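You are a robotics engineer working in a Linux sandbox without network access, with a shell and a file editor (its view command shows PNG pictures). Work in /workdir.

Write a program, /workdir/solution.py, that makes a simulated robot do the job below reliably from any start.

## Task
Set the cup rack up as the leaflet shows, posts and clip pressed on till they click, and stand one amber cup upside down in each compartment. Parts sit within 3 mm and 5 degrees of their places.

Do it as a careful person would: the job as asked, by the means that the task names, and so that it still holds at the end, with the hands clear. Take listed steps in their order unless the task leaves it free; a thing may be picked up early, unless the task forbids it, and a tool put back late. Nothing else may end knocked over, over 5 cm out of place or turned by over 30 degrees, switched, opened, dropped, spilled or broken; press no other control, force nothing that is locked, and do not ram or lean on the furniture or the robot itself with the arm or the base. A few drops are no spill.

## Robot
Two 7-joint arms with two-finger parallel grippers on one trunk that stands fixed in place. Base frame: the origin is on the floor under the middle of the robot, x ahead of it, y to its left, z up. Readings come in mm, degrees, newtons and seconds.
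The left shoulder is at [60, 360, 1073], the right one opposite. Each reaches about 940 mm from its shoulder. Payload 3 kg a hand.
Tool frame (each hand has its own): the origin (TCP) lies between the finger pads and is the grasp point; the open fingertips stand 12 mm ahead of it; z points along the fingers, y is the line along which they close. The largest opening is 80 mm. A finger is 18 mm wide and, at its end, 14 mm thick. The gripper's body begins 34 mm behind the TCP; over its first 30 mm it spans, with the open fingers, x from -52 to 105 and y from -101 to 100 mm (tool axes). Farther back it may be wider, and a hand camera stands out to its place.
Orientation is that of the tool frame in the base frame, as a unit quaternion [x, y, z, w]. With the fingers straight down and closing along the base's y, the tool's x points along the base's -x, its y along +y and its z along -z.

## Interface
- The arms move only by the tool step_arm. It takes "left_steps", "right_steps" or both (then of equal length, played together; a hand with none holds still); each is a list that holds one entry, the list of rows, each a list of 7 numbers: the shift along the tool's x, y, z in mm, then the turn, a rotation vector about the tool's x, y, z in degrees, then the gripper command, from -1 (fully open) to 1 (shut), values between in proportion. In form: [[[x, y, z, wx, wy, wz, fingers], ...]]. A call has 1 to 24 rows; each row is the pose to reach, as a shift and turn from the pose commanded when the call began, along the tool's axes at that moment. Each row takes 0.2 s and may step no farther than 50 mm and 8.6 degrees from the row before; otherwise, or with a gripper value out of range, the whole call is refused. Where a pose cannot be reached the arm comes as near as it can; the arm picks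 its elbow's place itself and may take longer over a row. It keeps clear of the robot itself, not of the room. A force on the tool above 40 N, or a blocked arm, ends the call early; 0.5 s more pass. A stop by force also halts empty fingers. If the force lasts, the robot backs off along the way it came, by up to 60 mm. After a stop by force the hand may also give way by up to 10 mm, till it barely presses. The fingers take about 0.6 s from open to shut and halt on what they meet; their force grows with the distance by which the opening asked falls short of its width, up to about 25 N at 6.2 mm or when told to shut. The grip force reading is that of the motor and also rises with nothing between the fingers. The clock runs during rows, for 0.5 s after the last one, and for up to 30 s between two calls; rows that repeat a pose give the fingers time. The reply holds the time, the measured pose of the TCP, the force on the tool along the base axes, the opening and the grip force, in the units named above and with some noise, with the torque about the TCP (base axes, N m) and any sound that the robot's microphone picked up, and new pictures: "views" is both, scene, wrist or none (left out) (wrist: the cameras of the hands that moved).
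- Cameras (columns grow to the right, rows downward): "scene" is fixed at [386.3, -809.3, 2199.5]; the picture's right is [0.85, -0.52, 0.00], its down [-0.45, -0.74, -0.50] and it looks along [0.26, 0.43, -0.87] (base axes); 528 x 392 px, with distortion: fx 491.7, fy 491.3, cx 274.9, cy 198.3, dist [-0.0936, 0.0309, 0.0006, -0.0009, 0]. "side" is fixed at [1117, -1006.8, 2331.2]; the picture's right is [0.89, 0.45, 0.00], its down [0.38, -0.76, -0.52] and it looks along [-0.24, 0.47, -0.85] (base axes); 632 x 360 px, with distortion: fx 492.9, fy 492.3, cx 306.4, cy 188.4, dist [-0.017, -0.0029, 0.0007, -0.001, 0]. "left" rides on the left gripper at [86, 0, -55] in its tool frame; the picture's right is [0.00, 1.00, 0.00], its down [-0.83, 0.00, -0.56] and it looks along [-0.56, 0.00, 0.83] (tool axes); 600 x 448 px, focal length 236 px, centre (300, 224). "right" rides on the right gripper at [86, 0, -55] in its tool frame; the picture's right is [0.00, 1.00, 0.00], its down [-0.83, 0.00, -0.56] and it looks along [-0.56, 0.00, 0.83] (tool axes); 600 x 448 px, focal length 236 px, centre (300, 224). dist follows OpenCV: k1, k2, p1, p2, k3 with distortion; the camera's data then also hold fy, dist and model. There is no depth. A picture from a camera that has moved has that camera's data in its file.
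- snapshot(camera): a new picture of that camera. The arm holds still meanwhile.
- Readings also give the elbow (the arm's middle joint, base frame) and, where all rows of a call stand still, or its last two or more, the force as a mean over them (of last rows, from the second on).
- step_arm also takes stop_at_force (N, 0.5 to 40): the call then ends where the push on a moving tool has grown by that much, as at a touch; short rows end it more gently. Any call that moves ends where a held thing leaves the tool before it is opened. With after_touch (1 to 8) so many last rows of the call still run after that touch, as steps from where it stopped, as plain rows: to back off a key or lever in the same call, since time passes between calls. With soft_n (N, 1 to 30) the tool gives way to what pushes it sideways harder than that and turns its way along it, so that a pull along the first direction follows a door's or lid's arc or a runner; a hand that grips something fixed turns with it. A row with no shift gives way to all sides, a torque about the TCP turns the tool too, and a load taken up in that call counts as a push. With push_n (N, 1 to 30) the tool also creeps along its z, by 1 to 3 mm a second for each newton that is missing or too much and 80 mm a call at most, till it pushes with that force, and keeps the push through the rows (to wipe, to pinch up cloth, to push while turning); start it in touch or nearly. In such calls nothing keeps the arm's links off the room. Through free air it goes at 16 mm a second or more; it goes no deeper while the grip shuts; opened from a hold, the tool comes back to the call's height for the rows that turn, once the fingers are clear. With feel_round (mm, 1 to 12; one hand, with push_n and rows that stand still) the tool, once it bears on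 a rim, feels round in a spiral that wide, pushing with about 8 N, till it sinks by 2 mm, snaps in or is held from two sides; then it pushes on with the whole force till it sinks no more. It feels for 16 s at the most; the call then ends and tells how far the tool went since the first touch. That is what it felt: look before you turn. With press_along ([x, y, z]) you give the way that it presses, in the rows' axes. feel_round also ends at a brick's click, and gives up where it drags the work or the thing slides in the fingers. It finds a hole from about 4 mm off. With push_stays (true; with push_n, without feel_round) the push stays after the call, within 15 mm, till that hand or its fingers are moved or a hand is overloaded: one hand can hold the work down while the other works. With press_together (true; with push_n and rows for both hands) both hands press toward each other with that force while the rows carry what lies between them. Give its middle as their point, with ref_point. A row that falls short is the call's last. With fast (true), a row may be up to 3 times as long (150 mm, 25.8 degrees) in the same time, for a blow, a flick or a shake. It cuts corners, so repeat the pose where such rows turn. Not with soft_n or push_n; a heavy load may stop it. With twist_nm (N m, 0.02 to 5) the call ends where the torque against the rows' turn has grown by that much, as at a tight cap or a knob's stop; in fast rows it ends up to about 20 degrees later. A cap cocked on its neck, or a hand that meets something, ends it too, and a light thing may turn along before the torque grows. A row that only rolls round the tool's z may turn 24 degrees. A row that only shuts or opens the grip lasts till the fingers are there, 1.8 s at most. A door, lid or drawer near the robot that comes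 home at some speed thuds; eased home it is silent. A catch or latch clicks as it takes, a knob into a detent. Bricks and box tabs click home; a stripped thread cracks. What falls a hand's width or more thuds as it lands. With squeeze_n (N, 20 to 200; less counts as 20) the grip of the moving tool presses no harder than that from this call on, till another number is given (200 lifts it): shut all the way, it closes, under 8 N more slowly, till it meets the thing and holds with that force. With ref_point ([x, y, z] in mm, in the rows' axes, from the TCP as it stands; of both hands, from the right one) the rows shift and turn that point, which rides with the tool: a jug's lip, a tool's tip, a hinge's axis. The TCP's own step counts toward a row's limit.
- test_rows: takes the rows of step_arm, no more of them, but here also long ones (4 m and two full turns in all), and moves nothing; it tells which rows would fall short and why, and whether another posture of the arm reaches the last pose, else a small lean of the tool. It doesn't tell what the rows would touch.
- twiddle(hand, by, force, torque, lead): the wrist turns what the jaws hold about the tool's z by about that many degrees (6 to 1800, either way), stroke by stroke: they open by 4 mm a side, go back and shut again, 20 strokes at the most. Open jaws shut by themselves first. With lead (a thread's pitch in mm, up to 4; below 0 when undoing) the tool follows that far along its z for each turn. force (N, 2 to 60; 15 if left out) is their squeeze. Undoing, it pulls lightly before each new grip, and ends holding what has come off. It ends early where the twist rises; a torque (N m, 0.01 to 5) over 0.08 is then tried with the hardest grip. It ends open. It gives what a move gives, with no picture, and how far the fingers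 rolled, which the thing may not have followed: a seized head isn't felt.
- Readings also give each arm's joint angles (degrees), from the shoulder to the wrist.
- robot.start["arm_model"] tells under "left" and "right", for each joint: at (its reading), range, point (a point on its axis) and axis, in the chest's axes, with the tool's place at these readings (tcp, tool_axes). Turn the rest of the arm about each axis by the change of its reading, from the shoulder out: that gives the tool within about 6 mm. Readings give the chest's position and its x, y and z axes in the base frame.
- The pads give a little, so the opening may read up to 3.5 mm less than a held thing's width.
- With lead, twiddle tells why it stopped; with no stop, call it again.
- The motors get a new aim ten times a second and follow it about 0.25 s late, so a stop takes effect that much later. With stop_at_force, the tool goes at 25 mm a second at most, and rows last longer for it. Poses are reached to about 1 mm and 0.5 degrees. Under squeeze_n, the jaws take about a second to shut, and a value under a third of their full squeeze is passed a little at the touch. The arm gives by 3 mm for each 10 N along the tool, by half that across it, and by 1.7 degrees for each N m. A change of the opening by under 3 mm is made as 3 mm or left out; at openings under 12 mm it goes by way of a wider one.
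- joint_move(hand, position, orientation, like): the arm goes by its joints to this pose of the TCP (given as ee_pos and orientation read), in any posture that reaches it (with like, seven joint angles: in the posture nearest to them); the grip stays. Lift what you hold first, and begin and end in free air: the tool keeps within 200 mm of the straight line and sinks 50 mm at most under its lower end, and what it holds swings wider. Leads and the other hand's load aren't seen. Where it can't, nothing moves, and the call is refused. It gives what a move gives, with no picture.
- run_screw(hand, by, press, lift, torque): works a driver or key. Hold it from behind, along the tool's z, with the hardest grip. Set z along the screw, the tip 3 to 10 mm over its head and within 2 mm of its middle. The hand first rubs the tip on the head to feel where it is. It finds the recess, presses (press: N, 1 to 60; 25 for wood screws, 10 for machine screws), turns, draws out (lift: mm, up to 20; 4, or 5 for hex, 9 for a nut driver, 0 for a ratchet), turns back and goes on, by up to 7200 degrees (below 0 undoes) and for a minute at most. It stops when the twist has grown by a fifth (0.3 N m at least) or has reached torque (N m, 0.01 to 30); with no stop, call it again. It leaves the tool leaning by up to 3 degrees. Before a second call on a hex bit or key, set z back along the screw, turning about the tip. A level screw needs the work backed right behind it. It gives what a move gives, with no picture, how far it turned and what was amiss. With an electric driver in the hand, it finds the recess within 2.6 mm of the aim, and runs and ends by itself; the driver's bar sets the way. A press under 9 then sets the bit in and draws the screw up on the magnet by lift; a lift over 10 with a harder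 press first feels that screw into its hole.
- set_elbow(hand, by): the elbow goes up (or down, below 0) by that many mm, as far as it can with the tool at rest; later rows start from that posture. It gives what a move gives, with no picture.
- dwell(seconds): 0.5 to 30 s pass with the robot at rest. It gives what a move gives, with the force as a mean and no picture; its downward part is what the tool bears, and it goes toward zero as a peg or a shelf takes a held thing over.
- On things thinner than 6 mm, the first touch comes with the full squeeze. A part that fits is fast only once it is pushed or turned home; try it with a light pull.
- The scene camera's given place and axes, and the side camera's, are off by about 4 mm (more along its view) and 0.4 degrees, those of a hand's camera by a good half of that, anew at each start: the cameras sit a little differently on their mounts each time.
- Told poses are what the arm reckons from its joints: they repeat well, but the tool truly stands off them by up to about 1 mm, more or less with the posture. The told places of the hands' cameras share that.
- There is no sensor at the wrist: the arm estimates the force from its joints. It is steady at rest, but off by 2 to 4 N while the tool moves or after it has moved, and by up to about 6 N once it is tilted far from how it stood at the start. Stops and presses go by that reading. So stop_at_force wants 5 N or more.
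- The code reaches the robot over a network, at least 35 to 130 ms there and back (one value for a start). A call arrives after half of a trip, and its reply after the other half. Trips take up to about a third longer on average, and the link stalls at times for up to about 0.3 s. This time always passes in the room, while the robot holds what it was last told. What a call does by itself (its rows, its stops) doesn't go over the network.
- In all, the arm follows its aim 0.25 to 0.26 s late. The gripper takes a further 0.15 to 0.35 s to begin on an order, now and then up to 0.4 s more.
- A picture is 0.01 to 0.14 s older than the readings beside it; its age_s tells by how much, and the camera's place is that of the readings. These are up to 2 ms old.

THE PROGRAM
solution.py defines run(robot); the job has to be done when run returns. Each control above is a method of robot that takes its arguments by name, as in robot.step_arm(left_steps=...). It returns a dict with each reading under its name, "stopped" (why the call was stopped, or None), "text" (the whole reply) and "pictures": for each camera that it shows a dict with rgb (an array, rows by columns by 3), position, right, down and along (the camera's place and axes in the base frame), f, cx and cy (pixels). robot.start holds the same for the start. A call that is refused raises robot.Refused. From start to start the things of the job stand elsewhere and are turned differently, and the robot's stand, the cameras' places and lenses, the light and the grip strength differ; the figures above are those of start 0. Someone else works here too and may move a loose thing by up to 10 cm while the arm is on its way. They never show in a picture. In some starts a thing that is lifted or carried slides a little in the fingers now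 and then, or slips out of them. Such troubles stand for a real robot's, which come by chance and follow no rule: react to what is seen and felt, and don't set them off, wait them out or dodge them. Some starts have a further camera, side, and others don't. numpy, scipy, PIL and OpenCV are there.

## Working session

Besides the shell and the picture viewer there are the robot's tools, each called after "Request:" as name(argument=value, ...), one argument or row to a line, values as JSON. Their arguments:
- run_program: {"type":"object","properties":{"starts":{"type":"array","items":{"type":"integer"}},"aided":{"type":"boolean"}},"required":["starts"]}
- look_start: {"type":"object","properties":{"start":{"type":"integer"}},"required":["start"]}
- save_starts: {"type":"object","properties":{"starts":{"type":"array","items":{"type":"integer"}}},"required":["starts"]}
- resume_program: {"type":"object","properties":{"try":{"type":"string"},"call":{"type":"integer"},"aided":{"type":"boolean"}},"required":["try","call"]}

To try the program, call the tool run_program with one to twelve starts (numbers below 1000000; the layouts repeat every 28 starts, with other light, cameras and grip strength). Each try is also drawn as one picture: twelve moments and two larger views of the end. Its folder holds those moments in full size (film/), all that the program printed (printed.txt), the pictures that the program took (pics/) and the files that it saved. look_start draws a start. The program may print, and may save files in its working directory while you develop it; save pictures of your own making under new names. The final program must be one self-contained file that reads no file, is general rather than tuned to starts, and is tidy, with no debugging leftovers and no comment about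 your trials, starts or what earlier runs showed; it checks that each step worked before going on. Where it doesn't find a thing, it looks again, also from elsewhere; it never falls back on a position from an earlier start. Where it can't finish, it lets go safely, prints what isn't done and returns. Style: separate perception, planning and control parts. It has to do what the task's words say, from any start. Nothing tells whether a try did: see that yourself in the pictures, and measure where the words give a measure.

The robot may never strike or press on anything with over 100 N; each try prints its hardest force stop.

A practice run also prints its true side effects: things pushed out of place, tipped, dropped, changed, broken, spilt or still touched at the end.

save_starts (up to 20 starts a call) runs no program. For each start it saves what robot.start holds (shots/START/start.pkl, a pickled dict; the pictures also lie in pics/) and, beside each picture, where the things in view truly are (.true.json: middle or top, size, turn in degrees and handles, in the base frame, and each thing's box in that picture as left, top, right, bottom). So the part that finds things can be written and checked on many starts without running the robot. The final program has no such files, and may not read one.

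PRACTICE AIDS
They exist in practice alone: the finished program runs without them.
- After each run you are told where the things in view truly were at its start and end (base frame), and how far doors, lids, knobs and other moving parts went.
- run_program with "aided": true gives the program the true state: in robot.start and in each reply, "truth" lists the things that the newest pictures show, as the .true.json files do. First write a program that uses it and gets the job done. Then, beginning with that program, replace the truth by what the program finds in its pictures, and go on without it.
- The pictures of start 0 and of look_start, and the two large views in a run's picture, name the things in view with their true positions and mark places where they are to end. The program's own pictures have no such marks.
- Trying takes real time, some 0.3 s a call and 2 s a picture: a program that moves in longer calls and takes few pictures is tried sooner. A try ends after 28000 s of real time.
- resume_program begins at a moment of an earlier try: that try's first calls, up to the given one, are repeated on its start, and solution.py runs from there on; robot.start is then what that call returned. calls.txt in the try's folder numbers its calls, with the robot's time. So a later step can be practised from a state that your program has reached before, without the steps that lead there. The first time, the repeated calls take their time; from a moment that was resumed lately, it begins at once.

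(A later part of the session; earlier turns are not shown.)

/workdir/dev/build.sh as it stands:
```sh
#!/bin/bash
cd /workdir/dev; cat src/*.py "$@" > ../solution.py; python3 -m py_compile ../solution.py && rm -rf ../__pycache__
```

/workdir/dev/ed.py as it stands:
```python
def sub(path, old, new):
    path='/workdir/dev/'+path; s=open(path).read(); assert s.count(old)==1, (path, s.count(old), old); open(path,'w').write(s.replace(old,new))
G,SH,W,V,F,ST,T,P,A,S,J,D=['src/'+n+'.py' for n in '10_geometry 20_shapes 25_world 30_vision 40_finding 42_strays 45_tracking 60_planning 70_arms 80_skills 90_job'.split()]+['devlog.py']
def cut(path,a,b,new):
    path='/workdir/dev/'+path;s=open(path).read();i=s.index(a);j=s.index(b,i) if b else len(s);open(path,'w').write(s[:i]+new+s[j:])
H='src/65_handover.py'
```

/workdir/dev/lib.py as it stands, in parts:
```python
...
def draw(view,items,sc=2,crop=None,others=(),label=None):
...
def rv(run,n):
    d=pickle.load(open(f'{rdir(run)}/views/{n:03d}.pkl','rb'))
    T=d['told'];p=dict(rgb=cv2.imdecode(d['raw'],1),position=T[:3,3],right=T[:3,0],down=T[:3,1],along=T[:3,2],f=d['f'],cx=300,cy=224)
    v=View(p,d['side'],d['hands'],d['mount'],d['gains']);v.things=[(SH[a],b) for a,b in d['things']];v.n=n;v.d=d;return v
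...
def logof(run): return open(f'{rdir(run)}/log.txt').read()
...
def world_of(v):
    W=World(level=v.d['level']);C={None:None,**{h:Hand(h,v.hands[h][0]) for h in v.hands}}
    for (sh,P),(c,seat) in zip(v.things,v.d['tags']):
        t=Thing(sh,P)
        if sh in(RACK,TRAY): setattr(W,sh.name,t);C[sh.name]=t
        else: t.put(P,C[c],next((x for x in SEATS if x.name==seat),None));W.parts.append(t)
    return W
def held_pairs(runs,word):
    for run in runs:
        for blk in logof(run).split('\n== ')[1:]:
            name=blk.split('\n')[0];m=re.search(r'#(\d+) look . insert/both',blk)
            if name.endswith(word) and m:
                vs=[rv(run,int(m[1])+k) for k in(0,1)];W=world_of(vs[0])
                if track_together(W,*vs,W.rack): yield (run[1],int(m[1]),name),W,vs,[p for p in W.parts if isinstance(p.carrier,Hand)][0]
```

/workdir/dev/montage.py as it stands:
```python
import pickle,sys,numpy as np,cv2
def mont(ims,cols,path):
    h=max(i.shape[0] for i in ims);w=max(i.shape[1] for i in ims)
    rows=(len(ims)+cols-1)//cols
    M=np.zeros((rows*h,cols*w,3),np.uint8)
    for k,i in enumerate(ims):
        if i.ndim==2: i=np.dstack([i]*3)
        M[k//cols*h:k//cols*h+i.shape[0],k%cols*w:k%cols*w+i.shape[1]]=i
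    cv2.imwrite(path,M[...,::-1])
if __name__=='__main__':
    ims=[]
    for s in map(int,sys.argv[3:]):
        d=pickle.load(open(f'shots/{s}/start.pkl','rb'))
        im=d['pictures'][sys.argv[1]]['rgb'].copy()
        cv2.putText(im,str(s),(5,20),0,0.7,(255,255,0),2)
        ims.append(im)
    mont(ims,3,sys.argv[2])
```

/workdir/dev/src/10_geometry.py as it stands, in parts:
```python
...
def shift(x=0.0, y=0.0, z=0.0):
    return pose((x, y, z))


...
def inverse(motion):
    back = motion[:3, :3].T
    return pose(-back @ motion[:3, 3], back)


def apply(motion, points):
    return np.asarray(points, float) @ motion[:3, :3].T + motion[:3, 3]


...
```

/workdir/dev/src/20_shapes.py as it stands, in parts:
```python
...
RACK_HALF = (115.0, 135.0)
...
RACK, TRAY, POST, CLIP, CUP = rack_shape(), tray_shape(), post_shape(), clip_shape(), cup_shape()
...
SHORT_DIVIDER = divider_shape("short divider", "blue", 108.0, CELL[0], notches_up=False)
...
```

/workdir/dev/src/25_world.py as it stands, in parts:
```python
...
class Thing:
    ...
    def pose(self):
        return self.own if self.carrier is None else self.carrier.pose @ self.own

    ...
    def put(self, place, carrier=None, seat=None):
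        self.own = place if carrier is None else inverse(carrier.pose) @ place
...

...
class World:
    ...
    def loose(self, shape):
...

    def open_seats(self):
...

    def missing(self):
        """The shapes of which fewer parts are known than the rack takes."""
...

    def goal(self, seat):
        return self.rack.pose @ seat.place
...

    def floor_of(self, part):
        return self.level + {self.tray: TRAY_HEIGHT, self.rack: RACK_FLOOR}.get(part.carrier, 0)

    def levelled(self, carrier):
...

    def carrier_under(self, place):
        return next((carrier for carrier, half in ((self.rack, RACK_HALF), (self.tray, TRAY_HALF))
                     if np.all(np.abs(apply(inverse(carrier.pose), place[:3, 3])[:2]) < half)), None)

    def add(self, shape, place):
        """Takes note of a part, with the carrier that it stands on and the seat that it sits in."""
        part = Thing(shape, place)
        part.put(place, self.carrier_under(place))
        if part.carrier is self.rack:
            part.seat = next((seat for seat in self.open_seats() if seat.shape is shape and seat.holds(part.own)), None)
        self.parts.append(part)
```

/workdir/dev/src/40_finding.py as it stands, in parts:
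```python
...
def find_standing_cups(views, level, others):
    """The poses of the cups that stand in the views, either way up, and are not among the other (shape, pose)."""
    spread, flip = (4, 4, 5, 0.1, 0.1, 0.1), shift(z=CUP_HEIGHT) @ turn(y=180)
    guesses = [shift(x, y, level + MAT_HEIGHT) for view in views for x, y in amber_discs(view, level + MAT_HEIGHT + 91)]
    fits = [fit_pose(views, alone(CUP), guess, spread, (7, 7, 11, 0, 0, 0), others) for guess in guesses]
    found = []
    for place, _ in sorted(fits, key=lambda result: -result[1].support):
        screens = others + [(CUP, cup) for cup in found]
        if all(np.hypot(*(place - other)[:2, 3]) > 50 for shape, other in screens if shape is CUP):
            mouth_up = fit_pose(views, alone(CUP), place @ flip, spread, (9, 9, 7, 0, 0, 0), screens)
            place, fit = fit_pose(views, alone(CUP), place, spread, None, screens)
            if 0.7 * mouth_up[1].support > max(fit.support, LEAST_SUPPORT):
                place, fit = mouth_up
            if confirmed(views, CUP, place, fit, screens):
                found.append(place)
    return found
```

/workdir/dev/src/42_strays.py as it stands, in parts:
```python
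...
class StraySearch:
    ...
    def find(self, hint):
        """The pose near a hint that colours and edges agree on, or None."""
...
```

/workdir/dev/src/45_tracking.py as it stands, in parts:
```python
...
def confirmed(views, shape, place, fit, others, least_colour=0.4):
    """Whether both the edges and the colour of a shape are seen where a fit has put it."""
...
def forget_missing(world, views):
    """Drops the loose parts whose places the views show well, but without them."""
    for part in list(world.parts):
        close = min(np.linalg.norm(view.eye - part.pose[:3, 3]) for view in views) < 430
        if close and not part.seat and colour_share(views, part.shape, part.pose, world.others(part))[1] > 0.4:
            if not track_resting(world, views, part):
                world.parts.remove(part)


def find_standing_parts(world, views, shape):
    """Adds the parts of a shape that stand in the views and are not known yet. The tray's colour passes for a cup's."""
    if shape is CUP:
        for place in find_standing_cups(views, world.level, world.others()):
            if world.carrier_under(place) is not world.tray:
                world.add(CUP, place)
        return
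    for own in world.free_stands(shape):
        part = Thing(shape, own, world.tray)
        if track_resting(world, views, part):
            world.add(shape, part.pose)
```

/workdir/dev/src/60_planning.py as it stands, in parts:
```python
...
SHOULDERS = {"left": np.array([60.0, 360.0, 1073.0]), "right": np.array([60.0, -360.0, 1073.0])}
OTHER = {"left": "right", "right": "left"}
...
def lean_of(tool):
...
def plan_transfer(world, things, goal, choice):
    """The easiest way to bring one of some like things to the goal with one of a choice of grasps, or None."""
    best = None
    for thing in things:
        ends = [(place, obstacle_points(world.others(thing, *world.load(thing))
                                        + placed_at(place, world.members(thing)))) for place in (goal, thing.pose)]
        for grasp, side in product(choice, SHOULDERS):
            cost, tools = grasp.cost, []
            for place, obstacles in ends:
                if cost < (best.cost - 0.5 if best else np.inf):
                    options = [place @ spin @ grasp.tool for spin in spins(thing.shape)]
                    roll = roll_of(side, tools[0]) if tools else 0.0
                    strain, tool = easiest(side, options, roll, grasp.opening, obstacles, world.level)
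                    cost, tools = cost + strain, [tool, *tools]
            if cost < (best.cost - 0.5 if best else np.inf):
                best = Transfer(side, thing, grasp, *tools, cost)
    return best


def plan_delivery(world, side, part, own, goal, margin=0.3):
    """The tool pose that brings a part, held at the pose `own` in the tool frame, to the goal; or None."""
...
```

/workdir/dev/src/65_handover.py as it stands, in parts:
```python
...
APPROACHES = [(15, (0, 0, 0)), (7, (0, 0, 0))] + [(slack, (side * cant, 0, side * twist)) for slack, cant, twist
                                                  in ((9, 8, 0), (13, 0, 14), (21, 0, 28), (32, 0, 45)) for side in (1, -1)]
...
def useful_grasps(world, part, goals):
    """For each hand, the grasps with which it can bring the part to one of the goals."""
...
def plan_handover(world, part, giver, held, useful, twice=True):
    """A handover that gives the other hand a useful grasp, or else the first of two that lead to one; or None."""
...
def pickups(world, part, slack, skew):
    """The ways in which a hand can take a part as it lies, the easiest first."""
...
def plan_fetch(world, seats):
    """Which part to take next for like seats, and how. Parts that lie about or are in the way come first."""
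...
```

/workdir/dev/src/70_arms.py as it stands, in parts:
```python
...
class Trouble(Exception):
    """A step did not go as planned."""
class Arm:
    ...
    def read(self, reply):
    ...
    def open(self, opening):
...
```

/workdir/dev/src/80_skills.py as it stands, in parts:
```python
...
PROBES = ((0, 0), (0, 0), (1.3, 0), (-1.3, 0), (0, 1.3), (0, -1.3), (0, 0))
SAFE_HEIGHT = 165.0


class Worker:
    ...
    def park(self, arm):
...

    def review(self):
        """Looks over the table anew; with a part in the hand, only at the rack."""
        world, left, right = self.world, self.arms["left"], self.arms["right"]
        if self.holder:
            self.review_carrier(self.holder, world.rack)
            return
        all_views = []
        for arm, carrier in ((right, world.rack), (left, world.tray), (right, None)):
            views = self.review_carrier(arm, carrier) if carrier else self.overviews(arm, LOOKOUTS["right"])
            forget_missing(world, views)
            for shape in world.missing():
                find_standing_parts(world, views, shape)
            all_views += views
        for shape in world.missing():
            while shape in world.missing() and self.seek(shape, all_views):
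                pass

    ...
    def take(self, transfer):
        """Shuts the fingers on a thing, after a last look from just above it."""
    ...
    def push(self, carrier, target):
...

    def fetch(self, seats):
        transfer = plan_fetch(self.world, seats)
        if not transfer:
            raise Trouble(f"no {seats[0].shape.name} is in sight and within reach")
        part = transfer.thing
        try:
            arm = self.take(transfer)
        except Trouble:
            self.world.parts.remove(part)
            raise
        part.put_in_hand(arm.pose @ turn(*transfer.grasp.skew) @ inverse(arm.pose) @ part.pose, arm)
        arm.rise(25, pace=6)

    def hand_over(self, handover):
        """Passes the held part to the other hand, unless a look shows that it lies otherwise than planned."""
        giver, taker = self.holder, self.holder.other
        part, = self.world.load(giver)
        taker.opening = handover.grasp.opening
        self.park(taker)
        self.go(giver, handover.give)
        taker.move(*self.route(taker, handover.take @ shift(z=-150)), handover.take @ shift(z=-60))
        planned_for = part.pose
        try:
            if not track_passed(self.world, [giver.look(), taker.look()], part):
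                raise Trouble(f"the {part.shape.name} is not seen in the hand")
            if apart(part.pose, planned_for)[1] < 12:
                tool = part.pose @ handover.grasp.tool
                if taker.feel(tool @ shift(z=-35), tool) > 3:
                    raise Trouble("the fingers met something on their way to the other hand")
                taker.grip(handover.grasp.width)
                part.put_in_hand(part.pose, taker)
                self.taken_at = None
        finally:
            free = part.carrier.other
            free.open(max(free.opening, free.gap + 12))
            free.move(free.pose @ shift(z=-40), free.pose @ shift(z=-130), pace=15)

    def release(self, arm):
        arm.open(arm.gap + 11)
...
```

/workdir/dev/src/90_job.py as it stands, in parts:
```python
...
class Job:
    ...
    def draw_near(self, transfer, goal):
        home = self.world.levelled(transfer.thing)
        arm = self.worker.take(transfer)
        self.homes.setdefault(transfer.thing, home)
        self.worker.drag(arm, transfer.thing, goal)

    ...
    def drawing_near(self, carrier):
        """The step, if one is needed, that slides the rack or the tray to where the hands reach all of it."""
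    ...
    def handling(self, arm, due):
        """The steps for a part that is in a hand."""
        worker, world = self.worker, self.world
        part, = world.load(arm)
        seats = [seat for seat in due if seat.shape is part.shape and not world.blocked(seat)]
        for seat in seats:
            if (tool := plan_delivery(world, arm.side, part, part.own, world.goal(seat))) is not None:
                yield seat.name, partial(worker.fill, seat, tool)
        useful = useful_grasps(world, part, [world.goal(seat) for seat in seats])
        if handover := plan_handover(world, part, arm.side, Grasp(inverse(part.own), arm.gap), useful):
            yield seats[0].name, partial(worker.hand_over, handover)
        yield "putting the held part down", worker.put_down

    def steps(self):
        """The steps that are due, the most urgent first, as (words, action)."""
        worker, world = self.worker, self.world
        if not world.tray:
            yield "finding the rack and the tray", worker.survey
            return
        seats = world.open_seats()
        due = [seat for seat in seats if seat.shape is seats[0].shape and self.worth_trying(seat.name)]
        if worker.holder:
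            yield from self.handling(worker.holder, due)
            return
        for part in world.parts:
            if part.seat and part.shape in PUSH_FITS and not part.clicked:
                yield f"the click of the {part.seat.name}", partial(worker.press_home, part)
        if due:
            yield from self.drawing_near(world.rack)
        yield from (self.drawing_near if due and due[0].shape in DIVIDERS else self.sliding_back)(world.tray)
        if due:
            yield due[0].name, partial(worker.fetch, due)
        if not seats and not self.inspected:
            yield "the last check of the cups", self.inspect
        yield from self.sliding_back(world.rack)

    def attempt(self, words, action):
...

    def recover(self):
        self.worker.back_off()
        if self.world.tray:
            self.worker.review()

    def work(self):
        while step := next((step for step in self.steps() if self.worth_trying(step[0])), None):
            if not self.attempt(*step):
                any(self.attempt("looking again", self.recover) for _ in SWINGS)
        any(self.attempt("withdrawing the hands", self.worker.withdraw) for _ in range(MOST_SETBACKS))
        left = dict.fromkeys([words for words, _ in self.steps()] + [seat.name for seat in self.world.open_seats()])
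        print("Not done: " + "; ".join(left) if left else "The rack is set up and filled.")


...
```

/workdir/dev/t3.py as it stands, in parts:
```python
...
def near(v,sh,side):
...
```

```bash
cd /workdir/dev; for s in 36 41 85 86; do echo "-- $s"; grep -A1 "DROP now" ../runs/018_start$s/log.txt | grep "^#" | cut -c1-70; grep "FOUND\|HINT" ../runs/018_start$s/log.txt | cut -c1-170 | head -4; done; echo -- 40;  grep "FOUND\|HINT" ../runs/018_start40/log.txt | cut -c1-200 | head -7;  grep -B3 "TROUBLE the cup is not where" ../runs/018_start40/log.txt | grep "look\|NO" | head -6 | cut -c1-120
```

```text
-- 36
#167 t373 w472 attempt/go R [739.6 -56.5 867. ] g 0.0 F [ 0.7  1.  -1.
   FOUND long divider [88, 90, 93, 95] [666.5 -43.6 788.2] t91 true ([666.0, -43.0, 788.0], 90)
   FOUND post [184, 186, 189, 191] [672.1 -31.6 757. ] t91 true
-- 41
#105 t221 w295 attempt/go R [746.8 -55.4 865.7] g 0.0 F [0.9 0.3 0.5] 
   FOUND post [122, 124, 127, 129] [764.7 -31.7 755.8] t90 true
-- 85
#69 t145 w200 attempt/go L [727.1 -20.4 856.2] g 0.0 F [ 1.4  1.8 -0.2
   FOUND short divider [87, 89, 92, 94] [756.9  47.  748.9] t104 true ([758.0, 45.0, 746.0], 104)
-- 86
#83 t166 w230 attempt/go L [729.7 -10.7 857.4] g 0.0 F [ 0.2 -0.7  0.2
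   FOUND short divider [101, 103, 106, 108] [745.7  54.2 753.7] t89 true ([745.0, 58.0, 750.0], 90)
   FOUND clip [170, 172, 175, 177] [626.7  85.5 775.7] t24 true
-- 40
   FOUND short divider [101, 103, 106, 108] [781.5  91.3 763. ] t100 true ([780.0, 91.0, 762.0], 100)
   FOUND post [199, 201, 204, 206] [655.1 170.7 779.1] t0 true ([655.0, 172.0, 778.0], 1)
   FOUND cup [556, 558, 561, 563] [ 687.2 -198.9  795.8] t53 true ([687.0, -199.0, 795.0], 54)
   FOUND cup [600, 602, 605, 607] [ 583.5 -334.7  764.6] t94 true ([582.0, -335.0, 765.0], 94)
#372 look R fetch/take
    NO cup [ 684.2 -194.3  746.2] 0.0 d [-0.5  4.  -0.   0.   0.  -0. ] s 0.07 127 c 0.89 0.91
#387 look R fetch/take
    NO cup [ 681.  -240.4  752.7] 0.0 d [-1.6  7.9 -0.  -0.  -0.   0. ] s 0.08 131 c 0.78 0.75
#402 look L fetch/take
    NO cup [702.6  18.6 752. ] -0.0 d [-1.6 -3.2 -0.   0.  -0.  -0. ] s 0.06 132 c 0.12 0.84
```

```bash
cd /workdir/dev; cat > x.py <<'E'
from lib import *
ims=[]
for s,n,c in((36,184,(672,-31,757)),(41,122,(765,-31,756)),(85,87,(757,47,749)),(86,101,(745,54,753)),(40,372,(687,-199,795)),(40,556,(687,-199,795))):
    v=rv((18,s),n);ims.append(draw(v,[],1.6 if n!=372 else 1,(c,400,330),label=s))
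mont(ims,3,'/tmp/a.png')
E
python3 x.py
```

```text
(no output)
```

View /tmp/a.png

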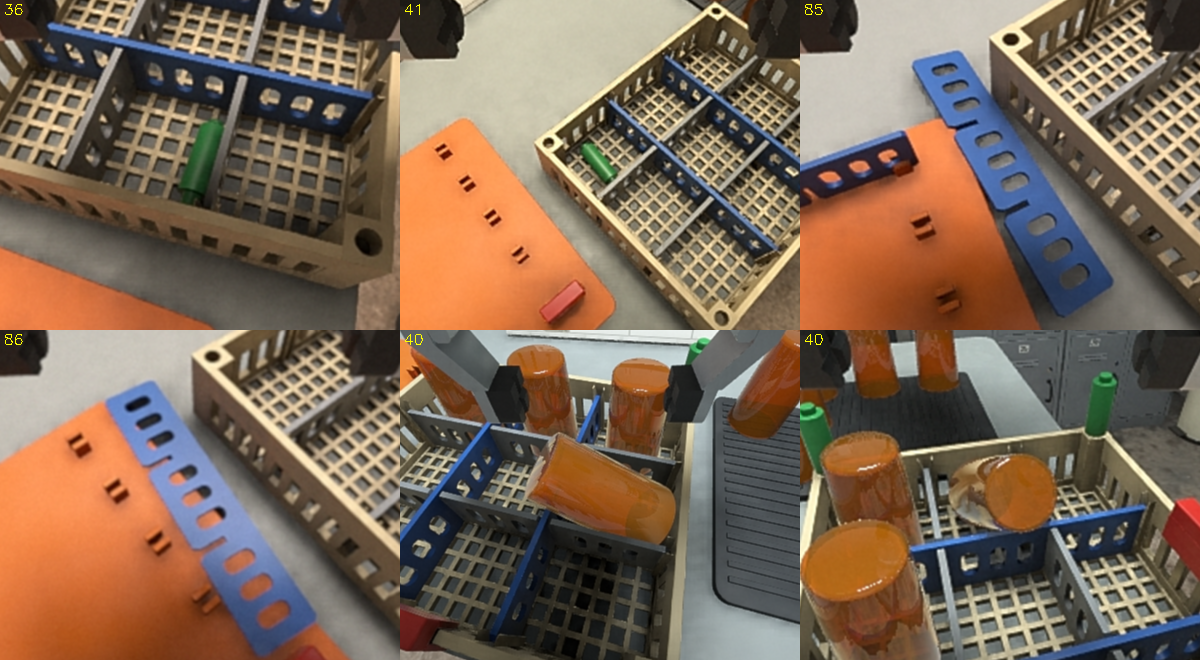

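```bash
cd /workdir/dev; grep -n "def hand_solids" -B2 -A26 src/20_shapes.py; sed -n 1,22p src/20_shapes.py | grep "="; cat > x.py <<'E'
from lib import *
fl=lambda s:np.array(s.split(),float)
for f in sorted(glob.glob('/workdir/runs/0*/log.txt')):
    L=open(f).read()
    for m in re.finditer(r'TROUBLE the load slipped',L):
        pre=L[:m.start()];k=pre.rfind('grip/open');seg=pre[k:]
        if 'DROP now' in seg: continue
        P=re.findall(r' [LR] \[(.*?)\] g',seg);side=seg[10];P=re.findall(r' %s \[(.*?)\] g'%side,seg)
        print(f[14:-8],re.findall(r'== (.*)',pre)[-1],fl(P[0]).round(),fl(P[-1]).round(),round(np.linalg.norm((fl(P[0])-fl(P[-1]))[:2])))
E
python3 x.py
```

```text
136-
137-@lru_cache(maxsize=64)
138:def hand_solids(gap, with_camera=True):
139-    """The hand in its tool frame."""
140-    half = gap / 2
141-    solids = [box((-12, 12), (-101, 101), (-46, -34)), box((-19, 19), (-101, 101), (-112, -44)),
142-              box((-53, -28), (-24, 24), (-82, -41)), frustum(48, -270, 48, -105)]
143-    for s in (-1, 1):
144-        solids += [box((-9, 9), (s * half, s * (half + 14)), (-6, 12)),
145-                   box((-10, 10), (s * (half + 8), s * (half + 21)), (-16, -6)),
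146-                   box((-11, 11), (s * (half + 11), s * (half + 27)), (-34, -15))]
147-    if with_camera:
148-        solids += [box((70, 112), (-15, 15), (-84, -46)), box((20, 80), (-10, 10), (-100, -66))]
149-    return solids
150-
151-
152-def pads_shape(gap):
153-    """The edges of the finger pads that a hand's own camera sees."""
154-    y = gap / 2
155-    edges = [line((5.6, y + 1, 11.4), (5.6, y + 8.5, 11.4), 0.8, (0, 0, 1)),
156-             line((8.75, y + 9.5, -5), (8.75, y + 9.5, 8), 1.2, (0, 1, 0)),
157-             line((-8.75, y + 0.1, -5.5), (-8.75, y + 0.1, 0), 1.0, (0, -1, 0)),
158-             line((-8.75, y + 1, -6.1), (-8.75, y + 7.5, -6.25), 0.8, (-1, 0, 0)),
159-             line((-7.5, y + 8.7, -6), (7.5, y + 8.7, -6), 1.5, (0, 1, 0))]
160-    return Shape("pads", "dark", [], mirrored(np.vstack(edges), 1))
161-
162-
# ======================================================================================
# ======================================================================================
RACK_HALF = (115.0, 135.0)
RACK_WALL, RACK_FLOOR, RACK_HEIGHT = 6.0, 6.0, 62.0
CELL = (218 / 3, 258 / 3)
SOCKET = (105.0, 125.0)
TRAY_HALF, TRAY_HEIGHT = (134.7, 140.0), 8.0
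FORK_ROWS, FRONT_ROW, RINGS, RIB = (-38.0, 10.0, 58.0, 106.0), -100.0, (-38.0, 12.0, 62.0, 112.0), -102.0
DIVIDER_HEIGHT = 44.0
POST_PEG, POST_SHOULDER, POST_HEIGHT = 11.0, 55.0, 60.0
CLIP_HALF, CLIP_LEGS, CLIP_HEIGHT = 19.7, 18.0, 30.0
CUP_HEIGHT, CUP_TOP_RADIUS, MAT_HEIGHT = 92.0, 23.0, 10.0
@dataclass(eq=False)
011_start13 far left post [622. 203. 800.] [702. 113. 865.] 121
011_start17 near left post [621. 229. 798.] [606. 120. 866.] 110
011_start2 near left post [618. 254. 800.] [611. 181. 868.] 74
012_start30 right short divider [778. 177. 790.] [ 677. -165.  857.] 357
013_start33 looking again [ 695. -459.  832.] [ 695. -459.  857.] 0
015_start37 right short divider [774. 202. 790.] [757. 122. 859.] 82
015_start39 far left post [662. 268. 798.] [662. 268. 824.] 0
015_start39 far right cup [ 695. -421.  830.] [ 695. -421.  855.] 0
015_start40 right short divider [780. 202. 789.] [ 682. -163.  925.] 378
016_start58 far left cup [ 775. -336.  831.] [ 775. -336.  919.] 0
016_start58 middle middle cup [ 696. -505.  832.] [ 695. -486.  935.] 19
016_start58 near left cup [ 855. -336.  832.] [ 855. -336.  924.] 0
017_start42 far right cup [ 779. -414.  831.] [ 778. -414.  937.] 1
017_start42 far right cup [ 777. -415.  832.] [ 778. -415.  942.] 1
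017_start42 middle right cup [ 774. -496.  831.] [ 742. -373.  933.] 127
017_start42 middle right cup [ 743. -410.  829.] [ 743. -410.  923.] 0
017_start68 near long divider [682. 213. 788.] [682. 213. 853.] 1
017_start72 near right post [675. 330. 798.] [674. 323. 910.] 8
017_start72 near left cup [ 855. -421.  832.] [ 855. -421.  856.] 1
018_start36 near long divider [731. 186. 789.] [670. -69. 856.] 262
018_start40 far middle cup [ 696. -336.  831.] [ 699. -324.  898.] 13
018_start40 far middle cup [ 696. -337.  830.] [ 705. -310.  897.] 28
```

```bash
cd /workdir/dev; cat > x.py <<'E'
from lib import *
L=logof((18,40))
for m in list(re.finditer('TROUBLE the cup is not where',L)):
    pre=L[:m.start()];no=np.array(re.findall(r'(?:NO|ok) cup \[(.*?)\]',pre)[-1].split(),float)
    for k in list(re.finditer(r'ok cup \[(.*?)\].*? (s .*)',pre))[::-1]:
        if np.linalg.norm(np.array(k[1].split(),float)[:2]-no[:2])<22: print(k[1],k[2],re.findall(r'#(\d+ look .)',pre[:k.start()])[-1],end=' | ');break
print()
k=L.find("TROUBLE the arms are in");print('\n'.join(l[:130] for l in L[:k].split('\n')[-9:]))
E
python3 x.py
```

```text
 684.8 -197.5  745.8 s 0.17 204 c 0.99 1.0 370 look R |  683.4 -247.   752.2 s 0.18 222 c 0.7 0.94 385 look R | 704.1  21.8 752.  s 0.24 55 c 0.75 0.25 400 look R |  684.7 -194.2  749.5 s 0.18 208 c 0.98 1.0 416 look R |  683.7 -247.4  753.7 s 0.17 224 c 0.7 0.94 431 look R | 707.5  60.1 751.4 s 0.26 52 c 1.0 0.28 446 look R |  685.  -195.1  750.2 s 0.18 207 c 0.98 1.0 462 look R |  683.4 -247.2  752.2 s 0.18 221 c 0.69 0.94 477 look R | 704.2  23.  751.1 s 0.23 57 c 0.86 0.22 492 look R |  684.7 -194.8  748.4 s 0.18 208 c 0.98 1.0 508 look R |  683.5 -246.9  752.5 s 0.18 220 c 0.71 0.94 523 look R | 707.5  59.7 750.6 s 0.22 53 c 1.0 0.28 538 look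 R | 
#617 look L attempt/hand_over
    ok cup [ 708.  -156.5  914.8] -18.3 d [-0.  0.  0.  0.  0.  0.] s 0.28 242 c 0.87 1.0
#618 t1425 w1694 hand_over/feel L [677.  -95.1 960.6] g 61.6 F [-0.4 -1.1  1.8] j 53 36 -20  
#619 t1427 w1696 grip/open L [677.2 -95.  960.8] g 46.5 F [-0.5 -1.4  2.2] j 53 36 -20  
#620 t1428 w1698 hand_over/open R [ 702.8 -142.9  920.5] g 65.8 F [-0.8  2.2 -0.7] j 22 44 -20  
#621 t1431 w1701 attempt/hand_over R [ 743.5 -230.1 1008.3] g 65.8 F [ 0.1  2.2 -0.5] j 13 46 -23  
== near left cup
#622 t1435 w1706 attempt/go L [623.8 -35.9 894.4] g 46.5 F [ 1.2 -0.5  1.5] j 65 50 -42  
```

```bash
cd /workdir/dev; cat > x.py <<'E'
from lib import *
S=[]
for f in glob.glob('/workdir/runs/01[1-8]_*/log.txt'):
    L=open(f).read().split('\n== drawing')[0]
    S+=[float(a)*np.sqrt(int(b)) for y,a,b in re.findall(r'ok cup \[ *\S+ +(\S+).* s ([\d.]+) (\d+)',L) if float(y)<0]
print(len(S),np.sort(S)[:8])
for s,n in((85,100),(86,112)):
    L=logof((18,s));n=int(re.search(r'#(\d+) look',L[L.find('FOUND short'):])[1]) if s==86 else int(re.search(r'#(\d+) look',L[L.find('TROUBLE no short'):])[1])
    W=world_of(rv((18,s),n));p=[p for p in W.loose(SHORT_DIVIDER)][0];r0=W.rack.own;print(p.middle,W.rack.middle,p.carrier and p.carrier.shape.name)
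    for dx in(0,100,150):
        W.rack.own=shift(dx)@r0
        print(s,dx,[len(pickups(W,p,*a)) for a in APPROACHES[:4]])
E
python3 x.py
```

```text
504 [3.5  3.66 3.67 3.85 4.01 4.02 4.2  4.36]
[755.16  45.73 749.47] [ 696.84 -123.91  772.19] tray
85 0 [0, 0, 0, 0]
85 100 [0, 0, 0, 0]
85 150 [0, 0, 0, 0]
[745.72  54.23 753.67] [ 695.62 -121.83  771.72] tray
86 0 [0, 0, 0, 0]
86 100 [8, 8, 0, 0]
86 150 [14, 14, 0, 0]
```

```bash
cd /workdir/dev; cat > e1.py <<'E'
from ed import *
sub(W,'''    def carrier_under(self, place):
''','''    def carrier_under(self, point):
''')
sub(W,'apply(inverse(carrier.pose), place[:3, 3])[:2]) < half)), None)','apply(inverse(carrier.pose), point)[:2]) < half)), None)')
sub(W,'part.put(place, self.carrier_under(place))','part.put(place, self.carrier_under(part.middle))')
sub(T,'world.carrier_under(place) is not','world.carrier_under(place[:3, 3]) is not')
sub(F,'''            if confirmed(views, CUP, place, fit, screens):
''','''            if fit.support * np.sqrt(fit.edges) > 3.1 and confirmed(views, CUP, place, fit, screens):
''')
sub(W,'''    def floor_of(self, part):''','''    def beside_rack(self, part):
        """Whether a part lies outside the rack, so close to it that the walls can be in a hand's way."""
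        x, y, _ = apply(inverse(self.rack.pose), part.middle)
        return part.carrier is not self.rack and x < RACK_HALF[0] and abs(y) < RACK_HALF[1] + 105

    def busy_sides(self):
        return {part.carrier.side for part in self.parts if part.carrier not in (None, self.rack, self.tray)}

    def floor_of(self, part):''')
sub(P,'''        for grasp, side in product(choice, SHOULDERS):
            cost, tools''','''        for grasp, side in product(choice, sorted(SHOULDERS.keys() - world.busy_sides())):
            cost, tools''')
sub(S,'''    def review(self):
        """Looks over the table anew; with a part in the hand, only at the rack."""
''','''    def review(self, closely):
        """Looks over the table anew; with a part in the hand, only at the rack.

        With `closely`, a missing part counts as found only after both hands have looked at it from near.
        """
''')
sub(S,'''            for shape in world.missing():
                find_standing_parts''','''            for shape in [] if closely else world.missing():
                find_standing_parts''')
sub(S,'''    def fetch(self, seats):
        transfer = plan_fetch(self.world, seats)
        if not transfer:
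            raise Trouble(f"no {seats[0].shape.name} is in sight and within reach")
''','''    def fetch(self, seats):
        """Picks up a part for one of some like seats. The rack is pushed off where it leaves the hand no room."""
        world, shape = self.world, seats[0].shape
        transfer = plan_fetch(world, seats)
        if not transfer and any(map(world.beside_rack, world.loose(shape))):
            self.push(world.rack, np.array([RACK_FAR_DEPTH, *world.rack.pose[1:3, 3]]))
            transfer = plan_fetch(world, seats)
        if not transfer:
            raise Trouble(f"no {shape.name} is in sight and within reach")
''')
sub(S,'''            self.world.parts.remove(part)
            raise
''','''            world.parts.remove(part)
            raise
''')
sub(S,'SAFE_HEIGHT = 165.0\n','SAFE_HEIGHT = 165.0\nRACK_FAR_DEPTH = 845.0\n')
sub(S,'''free.pose @ shift(z=-130), pace=15)
''','''free.pose @ shift(z=-130), pace=15)
            self.park(free)
''')
sub(J,'''        home = self.world.levelled(transfer.thing)
''','''        home = self.world.levelled(transfer.thing)
        if self.worker.holder:
            self.worker.park(self.worker.holder)
''')
sub(J,'''        useful = useful_grasps(''','''        yield from self.drawing_near(world.rack)
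        useful = useful_grasps(''')
sub(J,'''    def recover(self):''','''    def recover(self, words):''')
sub(J,'self.worker.review()','self.worker.review(closely=self.setbacks[words] in (3, 5))')
sub(J,'self.attempt("looking again", self.recover)','self.attempt("looking again", partial(self.recover, step[0]))')
E
python3 e1.py; cat > x.py <<'E'
from lib import *
for s in(85,86):
    L=logof((18,s));n=int(re.search(r'#(\d+) look',L[L.find('TROUBLE no short'):])[1])
    W=world_of(rv((18,s),n));p=[p for p in W.loose(SHORT_DIVIDER)][0];W.parts.remove(p);W.add(p.shape,p.pose);p=W.parts[-1];r0=W.rack.own;print(p.middle,W.tray.middle,p.carrier and p.carrier.shape.name,W.beside_rack(p))
    for dx in(0,150):
        W.rack.own=shift(dx)@r0
        print(s,dx,[len(pickups(W,p,*a)) for a in APPROACHES])
    t=time.time();r=plan_fetch(W,[x for x in W.open_seats() if x.shape is p.shape]);print(r and (r.side,r.take[:3,3],lean_of(r.take)),time.time()-t)
    if r:
        W.rack.own=r0;goals=[W.goal(x) for x in W.open_seats() if x.shape is p.shape];side,held=r.side,r.grasp;u=useful_grasps(W,p,goals);s=''
        while not any(plan_delivery(W,side,p,inverse(held.tool),g,2.0) is not None for g in goals) and len(s)<8:
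            h=plan_handover(W,p,side,held,u);side,held=OTHER[side],h.grasp;s+='>'
        print(s)
E
python3 x.py
```

```text
[755.16  45.73 749.47] [720.13 220.92 744.95] None True
85 0 [0, 0, 0, 0, 0, 0, 0, 0, 0, 0]
85 150 [0, 0, 16, 16, 0, 0, 2, 8, 0, 0]
('left', array([708.3 ,  50.14, 761.22]), np.float64(5.420471066800388)) 0.8053944110870361
>
[745.72  54.23 753.67] [722.46 191.1  746.07] tray True
86 0 [0, 0, 0, 0, 0, 0, 0, 0, 0, 0]
86 150 [14, 14, 0, 0, 8, 0, 0, 0, 0, 0]
('left', array([699.12,  60.67, 765.51]), np.float64(0.7895710141628456)) 0.47121715545654297
>
```

```bash
cd /workdir/dev && ls src old && wc -l src/* && ./build.sh devlog.py && timeout 500 python3 mock.py 0 2>&1 | tail -20
```

```text
old:
solution_017_clean.py
src_011
src_015
src_016
src_017

src:
10_geometry.py
20_shapes.py
25_world.py
30_vision.py
40_finding.py
42_strays.py
45_tracking.py
60_planning.py
65_handover.py
70_arms.py
80_skills.py
90_job.py
   174 src/10_geometry.py
   162 src/20_shapes.py
   150 src/25_world.py
   246 src/30_vision.py
   115 src/40_finding.py
   149 src/42_strays.py
   146 src/45_tracking.py
   315 src/60_planning.py
   149 src/65_handover.py
   112 src/70_arms.py
   376 src/80_skills.py
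   119 src/90_job.py
  2213 total
The rack is set up and filled.
0 t 508 201 100 spare 16.2  cpu 6 R1 L-1 R12 L1 L9 L7 L8 R2 L5 L0 L3 L1 R2 R1 R1 R1 R1 R1 R4 R4 R4
```

```bash
cd /workdir/dev && cat src/90_job.py; cat drop.py; cat lg.sh
```

```text
# ======================================================================================
# The job
# ======================================================================================

RACK_WORKPLACE = (695.0, -122.0)
TRAY_WORK_DEPTH = 720.0
MOST_SETBACKS, MOST_TRIES = 6, 20


class Job:
    """Works through the leaflet, choosing each step from what is known of the table at that time."""

    def __init__(self, robot):
        self.worker = Worker(robot)
        self.world = self.worker.world
        self.tries, self.setbacks = Counter(), Counter()
        self.homes, self.inspected = {}, False

    def worth_trying(self, words):
        return self.tries[words] < MOST_TRIES and self.setbacks[words] < MOST_SETBACKS

    def inspect(self):
        self.worker.inspect()
        self.inspected = not self.world.open_seats()

    def draw_near(self, transfer, goal):
        home = self.world.levelled(transfer.thing)
        if self.worker.holder:
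            self.worker.park(self.worker.holder)
        arm = self.worker.take(transfer)
        self.homes.setdefault(transfer.thing, home)
        self.worker.drag(arm, transfer.thing, goal)

    def slide_back(self, carrier):
        home = pose(self.homes[carrier][:3, 3], self.world.levelled(carrier)[:3, :3])
        transfer = carrier.shape is TRAY and plan_drag(self.world, carrier, home)
        if transfer:
            self.worker.drag(self.worker.take(transfer), carrier, home)
        else:
            self.worker.push(carrier, home[:3, 3])

    def drawing_near(self, carrier):
        """The step, if one is needed, that slides the rack or the tray to where the hands reach all of it."""
        place = self.world.levelled(carrier)
        if carrier.shape is RACK:
            goal = upright(*RACK_WORKPLACE, self.world.level)
        else:
            goal = place @ shift(min(0, TRAY_WORK_DEPTH - place[0, 3]) / place[0, 0])
        distance, angle = apart(place, goal)
        if (distance > 10 or angle > 4) and (transfer := plan_drag(self.world, carrier, goal)):
            yield f"drawing the {carrier.shape.name} near", partial(self.draw_near, transfer, goal)

    def sliding_back(self, carrier):
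        if carrier in self.homes and apart(carrier.pose, self.homes[carrier])[0] > 22:
            yield f"sliding the {carrier.shape.name} back", partial(self.slide_back, carrier)

    def handling(self, arm, due):
        """The steps for a part that is in a hand."""
        worker, world = self.worker, self.world
        part, = world.load(arm)
        seats = [seat for seat in due if seat.shape is part.shape and not world.blocked(seat)]
        for seat in seats:
            if (tool := plan_delivery(world, arm.side, part, part.own, world.goal(seat))) is not None:
                yield seat.name, partial(worker.fill, seat, tool)
        yield from self.drawing_near(world.rack)
        useful = useful_grasps(world, part, [world.goal(seat) for seat in seats])
        if handover := plan_handover(world, part, arm.side, Grasp(inverse(part.own), arm.gap), useful):
            yield seats[0].name, partial(worker.hand_over, handover)
        yield "putting the held part down", worker.put_down

    def steps(self):
        """The steps that are due, the most urgent first, as (words, action)."""
        worker, world = self.worker, self.world
        if not world.tray:
            yield "finding the rack and the tray", worker.survey
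            return
        seats = world.open_seats()
        due = [seat for seat in seats if seat.shape is seats[0].shape and self.worth_trying(seat.name)]
        if worker.holder:
            yield from self.handling(worker.holder, due)
            return
        for part in world.parts:
            if part.seat and part.shape in PUSH_FITS and not part.clicked:
                yield f"the click of the {part.seat.name}", partial(worker.press_home, part)
        if due:
            yield from self.drawing_near(world.rack)
        yield from (self.drawing_near if due and due[0].shape in DIVIDERS else self.sliding_back)(world.tray)
        if due:
            yield due[0].name, partial(worker.fetch, due)
        if not seats and not self.inspected:
            yield "the last check of the cups", self.inspect
        yield from self.sliding_back(world.rack)

    def attempt(self, words, action):
        self.tries[words] += 1
        try:
            action()
        except Trouble as trouble:
            print(f"{words}: {trouble}")
            self.setbacks[words] += 1
            return False
        return True

    def recover(self, words):
        self.worker.back_off()
        if self.world.tray:
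            self.worker.review(closely=self.setbacks[words] in (3, 5))

    def work(self):
        while step := next((step for step in self.steps() if self.worth_trying(step[0])), None):
            if not self.attempt(*step):
                any(self.attempt("looking again", partial(self.recover, step[0])) for _ in SWINGS)
        any(self.attempt("withdrawing the hands", self.worker.withdraw) for _ in range(MOST_SETBACKS))
        left = dict.fromkeys([words for words, _ in self.steps()] + [seat.name for seat in self.world.open_seats()])
        print("Not done: " + "; ".join(left) if left else "The rack is set up and filled.")


def run(robot):
    Job(robot).work()


# ---- development: deliberate drops ----
import zlib as _zl
_dr={'n':0,'at':None}
_fetch=Worker.fetch
def _fe(self,seats):
    _fetch(self,seats)
    if 'rng' not in _dr:
        r=_dr['rng']=np.random.default_rng(_zl.crc32(np.asarray(self.arms.robot.start['pictures']['left']['rgb']).tobytes()))
        _dr['which']={*([int(r.integers(0,4))] if r.random()<.7 else []),int(r.integers(4,9)),*map(int,r.choice(range(9,18),2,replace=False))}
    k=SEATS.index(seats[0])
    if k in _dr['which']:
        _dr['which'].discard(k);_dr['at']=_dr['rng'].uniform(*((40,220) if k<9 else (150,330)));dbg('DROP planned',seats[0].name,_dr['at'])
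Worker.fetch=_fe;_fe.__code__=_fe.__code__.replace(co_name='wrapped')
_call2=Arms.call
def _c2(self,control,**kw):
    for side,arm in self.items():
        rows=kw.get(side+'_steps')
        if rows and arm.held_width and _dr['at'] is not None and 'stop_at_force' not in kw:
            rows=rows[0];run_=np.cumsum(np.linalg.norm(np.diff([[0,0,0]]+[r[:3] for r in rows],axis=0),axis=1));k=int(np.searchsorted(run_,_dr['at']))
            k=min(k,len(rows)-1);_dr['at']=None;g=1-(arm.gap+10)/40
            new=[list(rows[min(i,len(rows)-1,k+2)]) for i in range(min(k+7,24))]
            for r in new[k:k+3]: r[6]=g
            kw[side+'_steps']=[new];dbg('DROP now')
    return _call2(self,control,**kw)
Arms.call=_c2;_c2.__code__=_c2.__code__.replace(co_name='wrapped')
#!/bin/bash
# lg.sh RUN START NTH_DROP LINES : condensed log after a drop
awk -v n=$3 '/DROP now/{k++} k>=n' ../runs/0$1_start$2/log.txt | grep -vE "look . |overviews/stand_by|stand_by/go|/park|plan none" | sed -E 's/ +/ /g; s/\[ /[/g; s/ \]/]/g; s/ d \[[^]]*\]//; s/ w[0-9]+ / /' | cut -c1-${5:-200} | head -n $4
```

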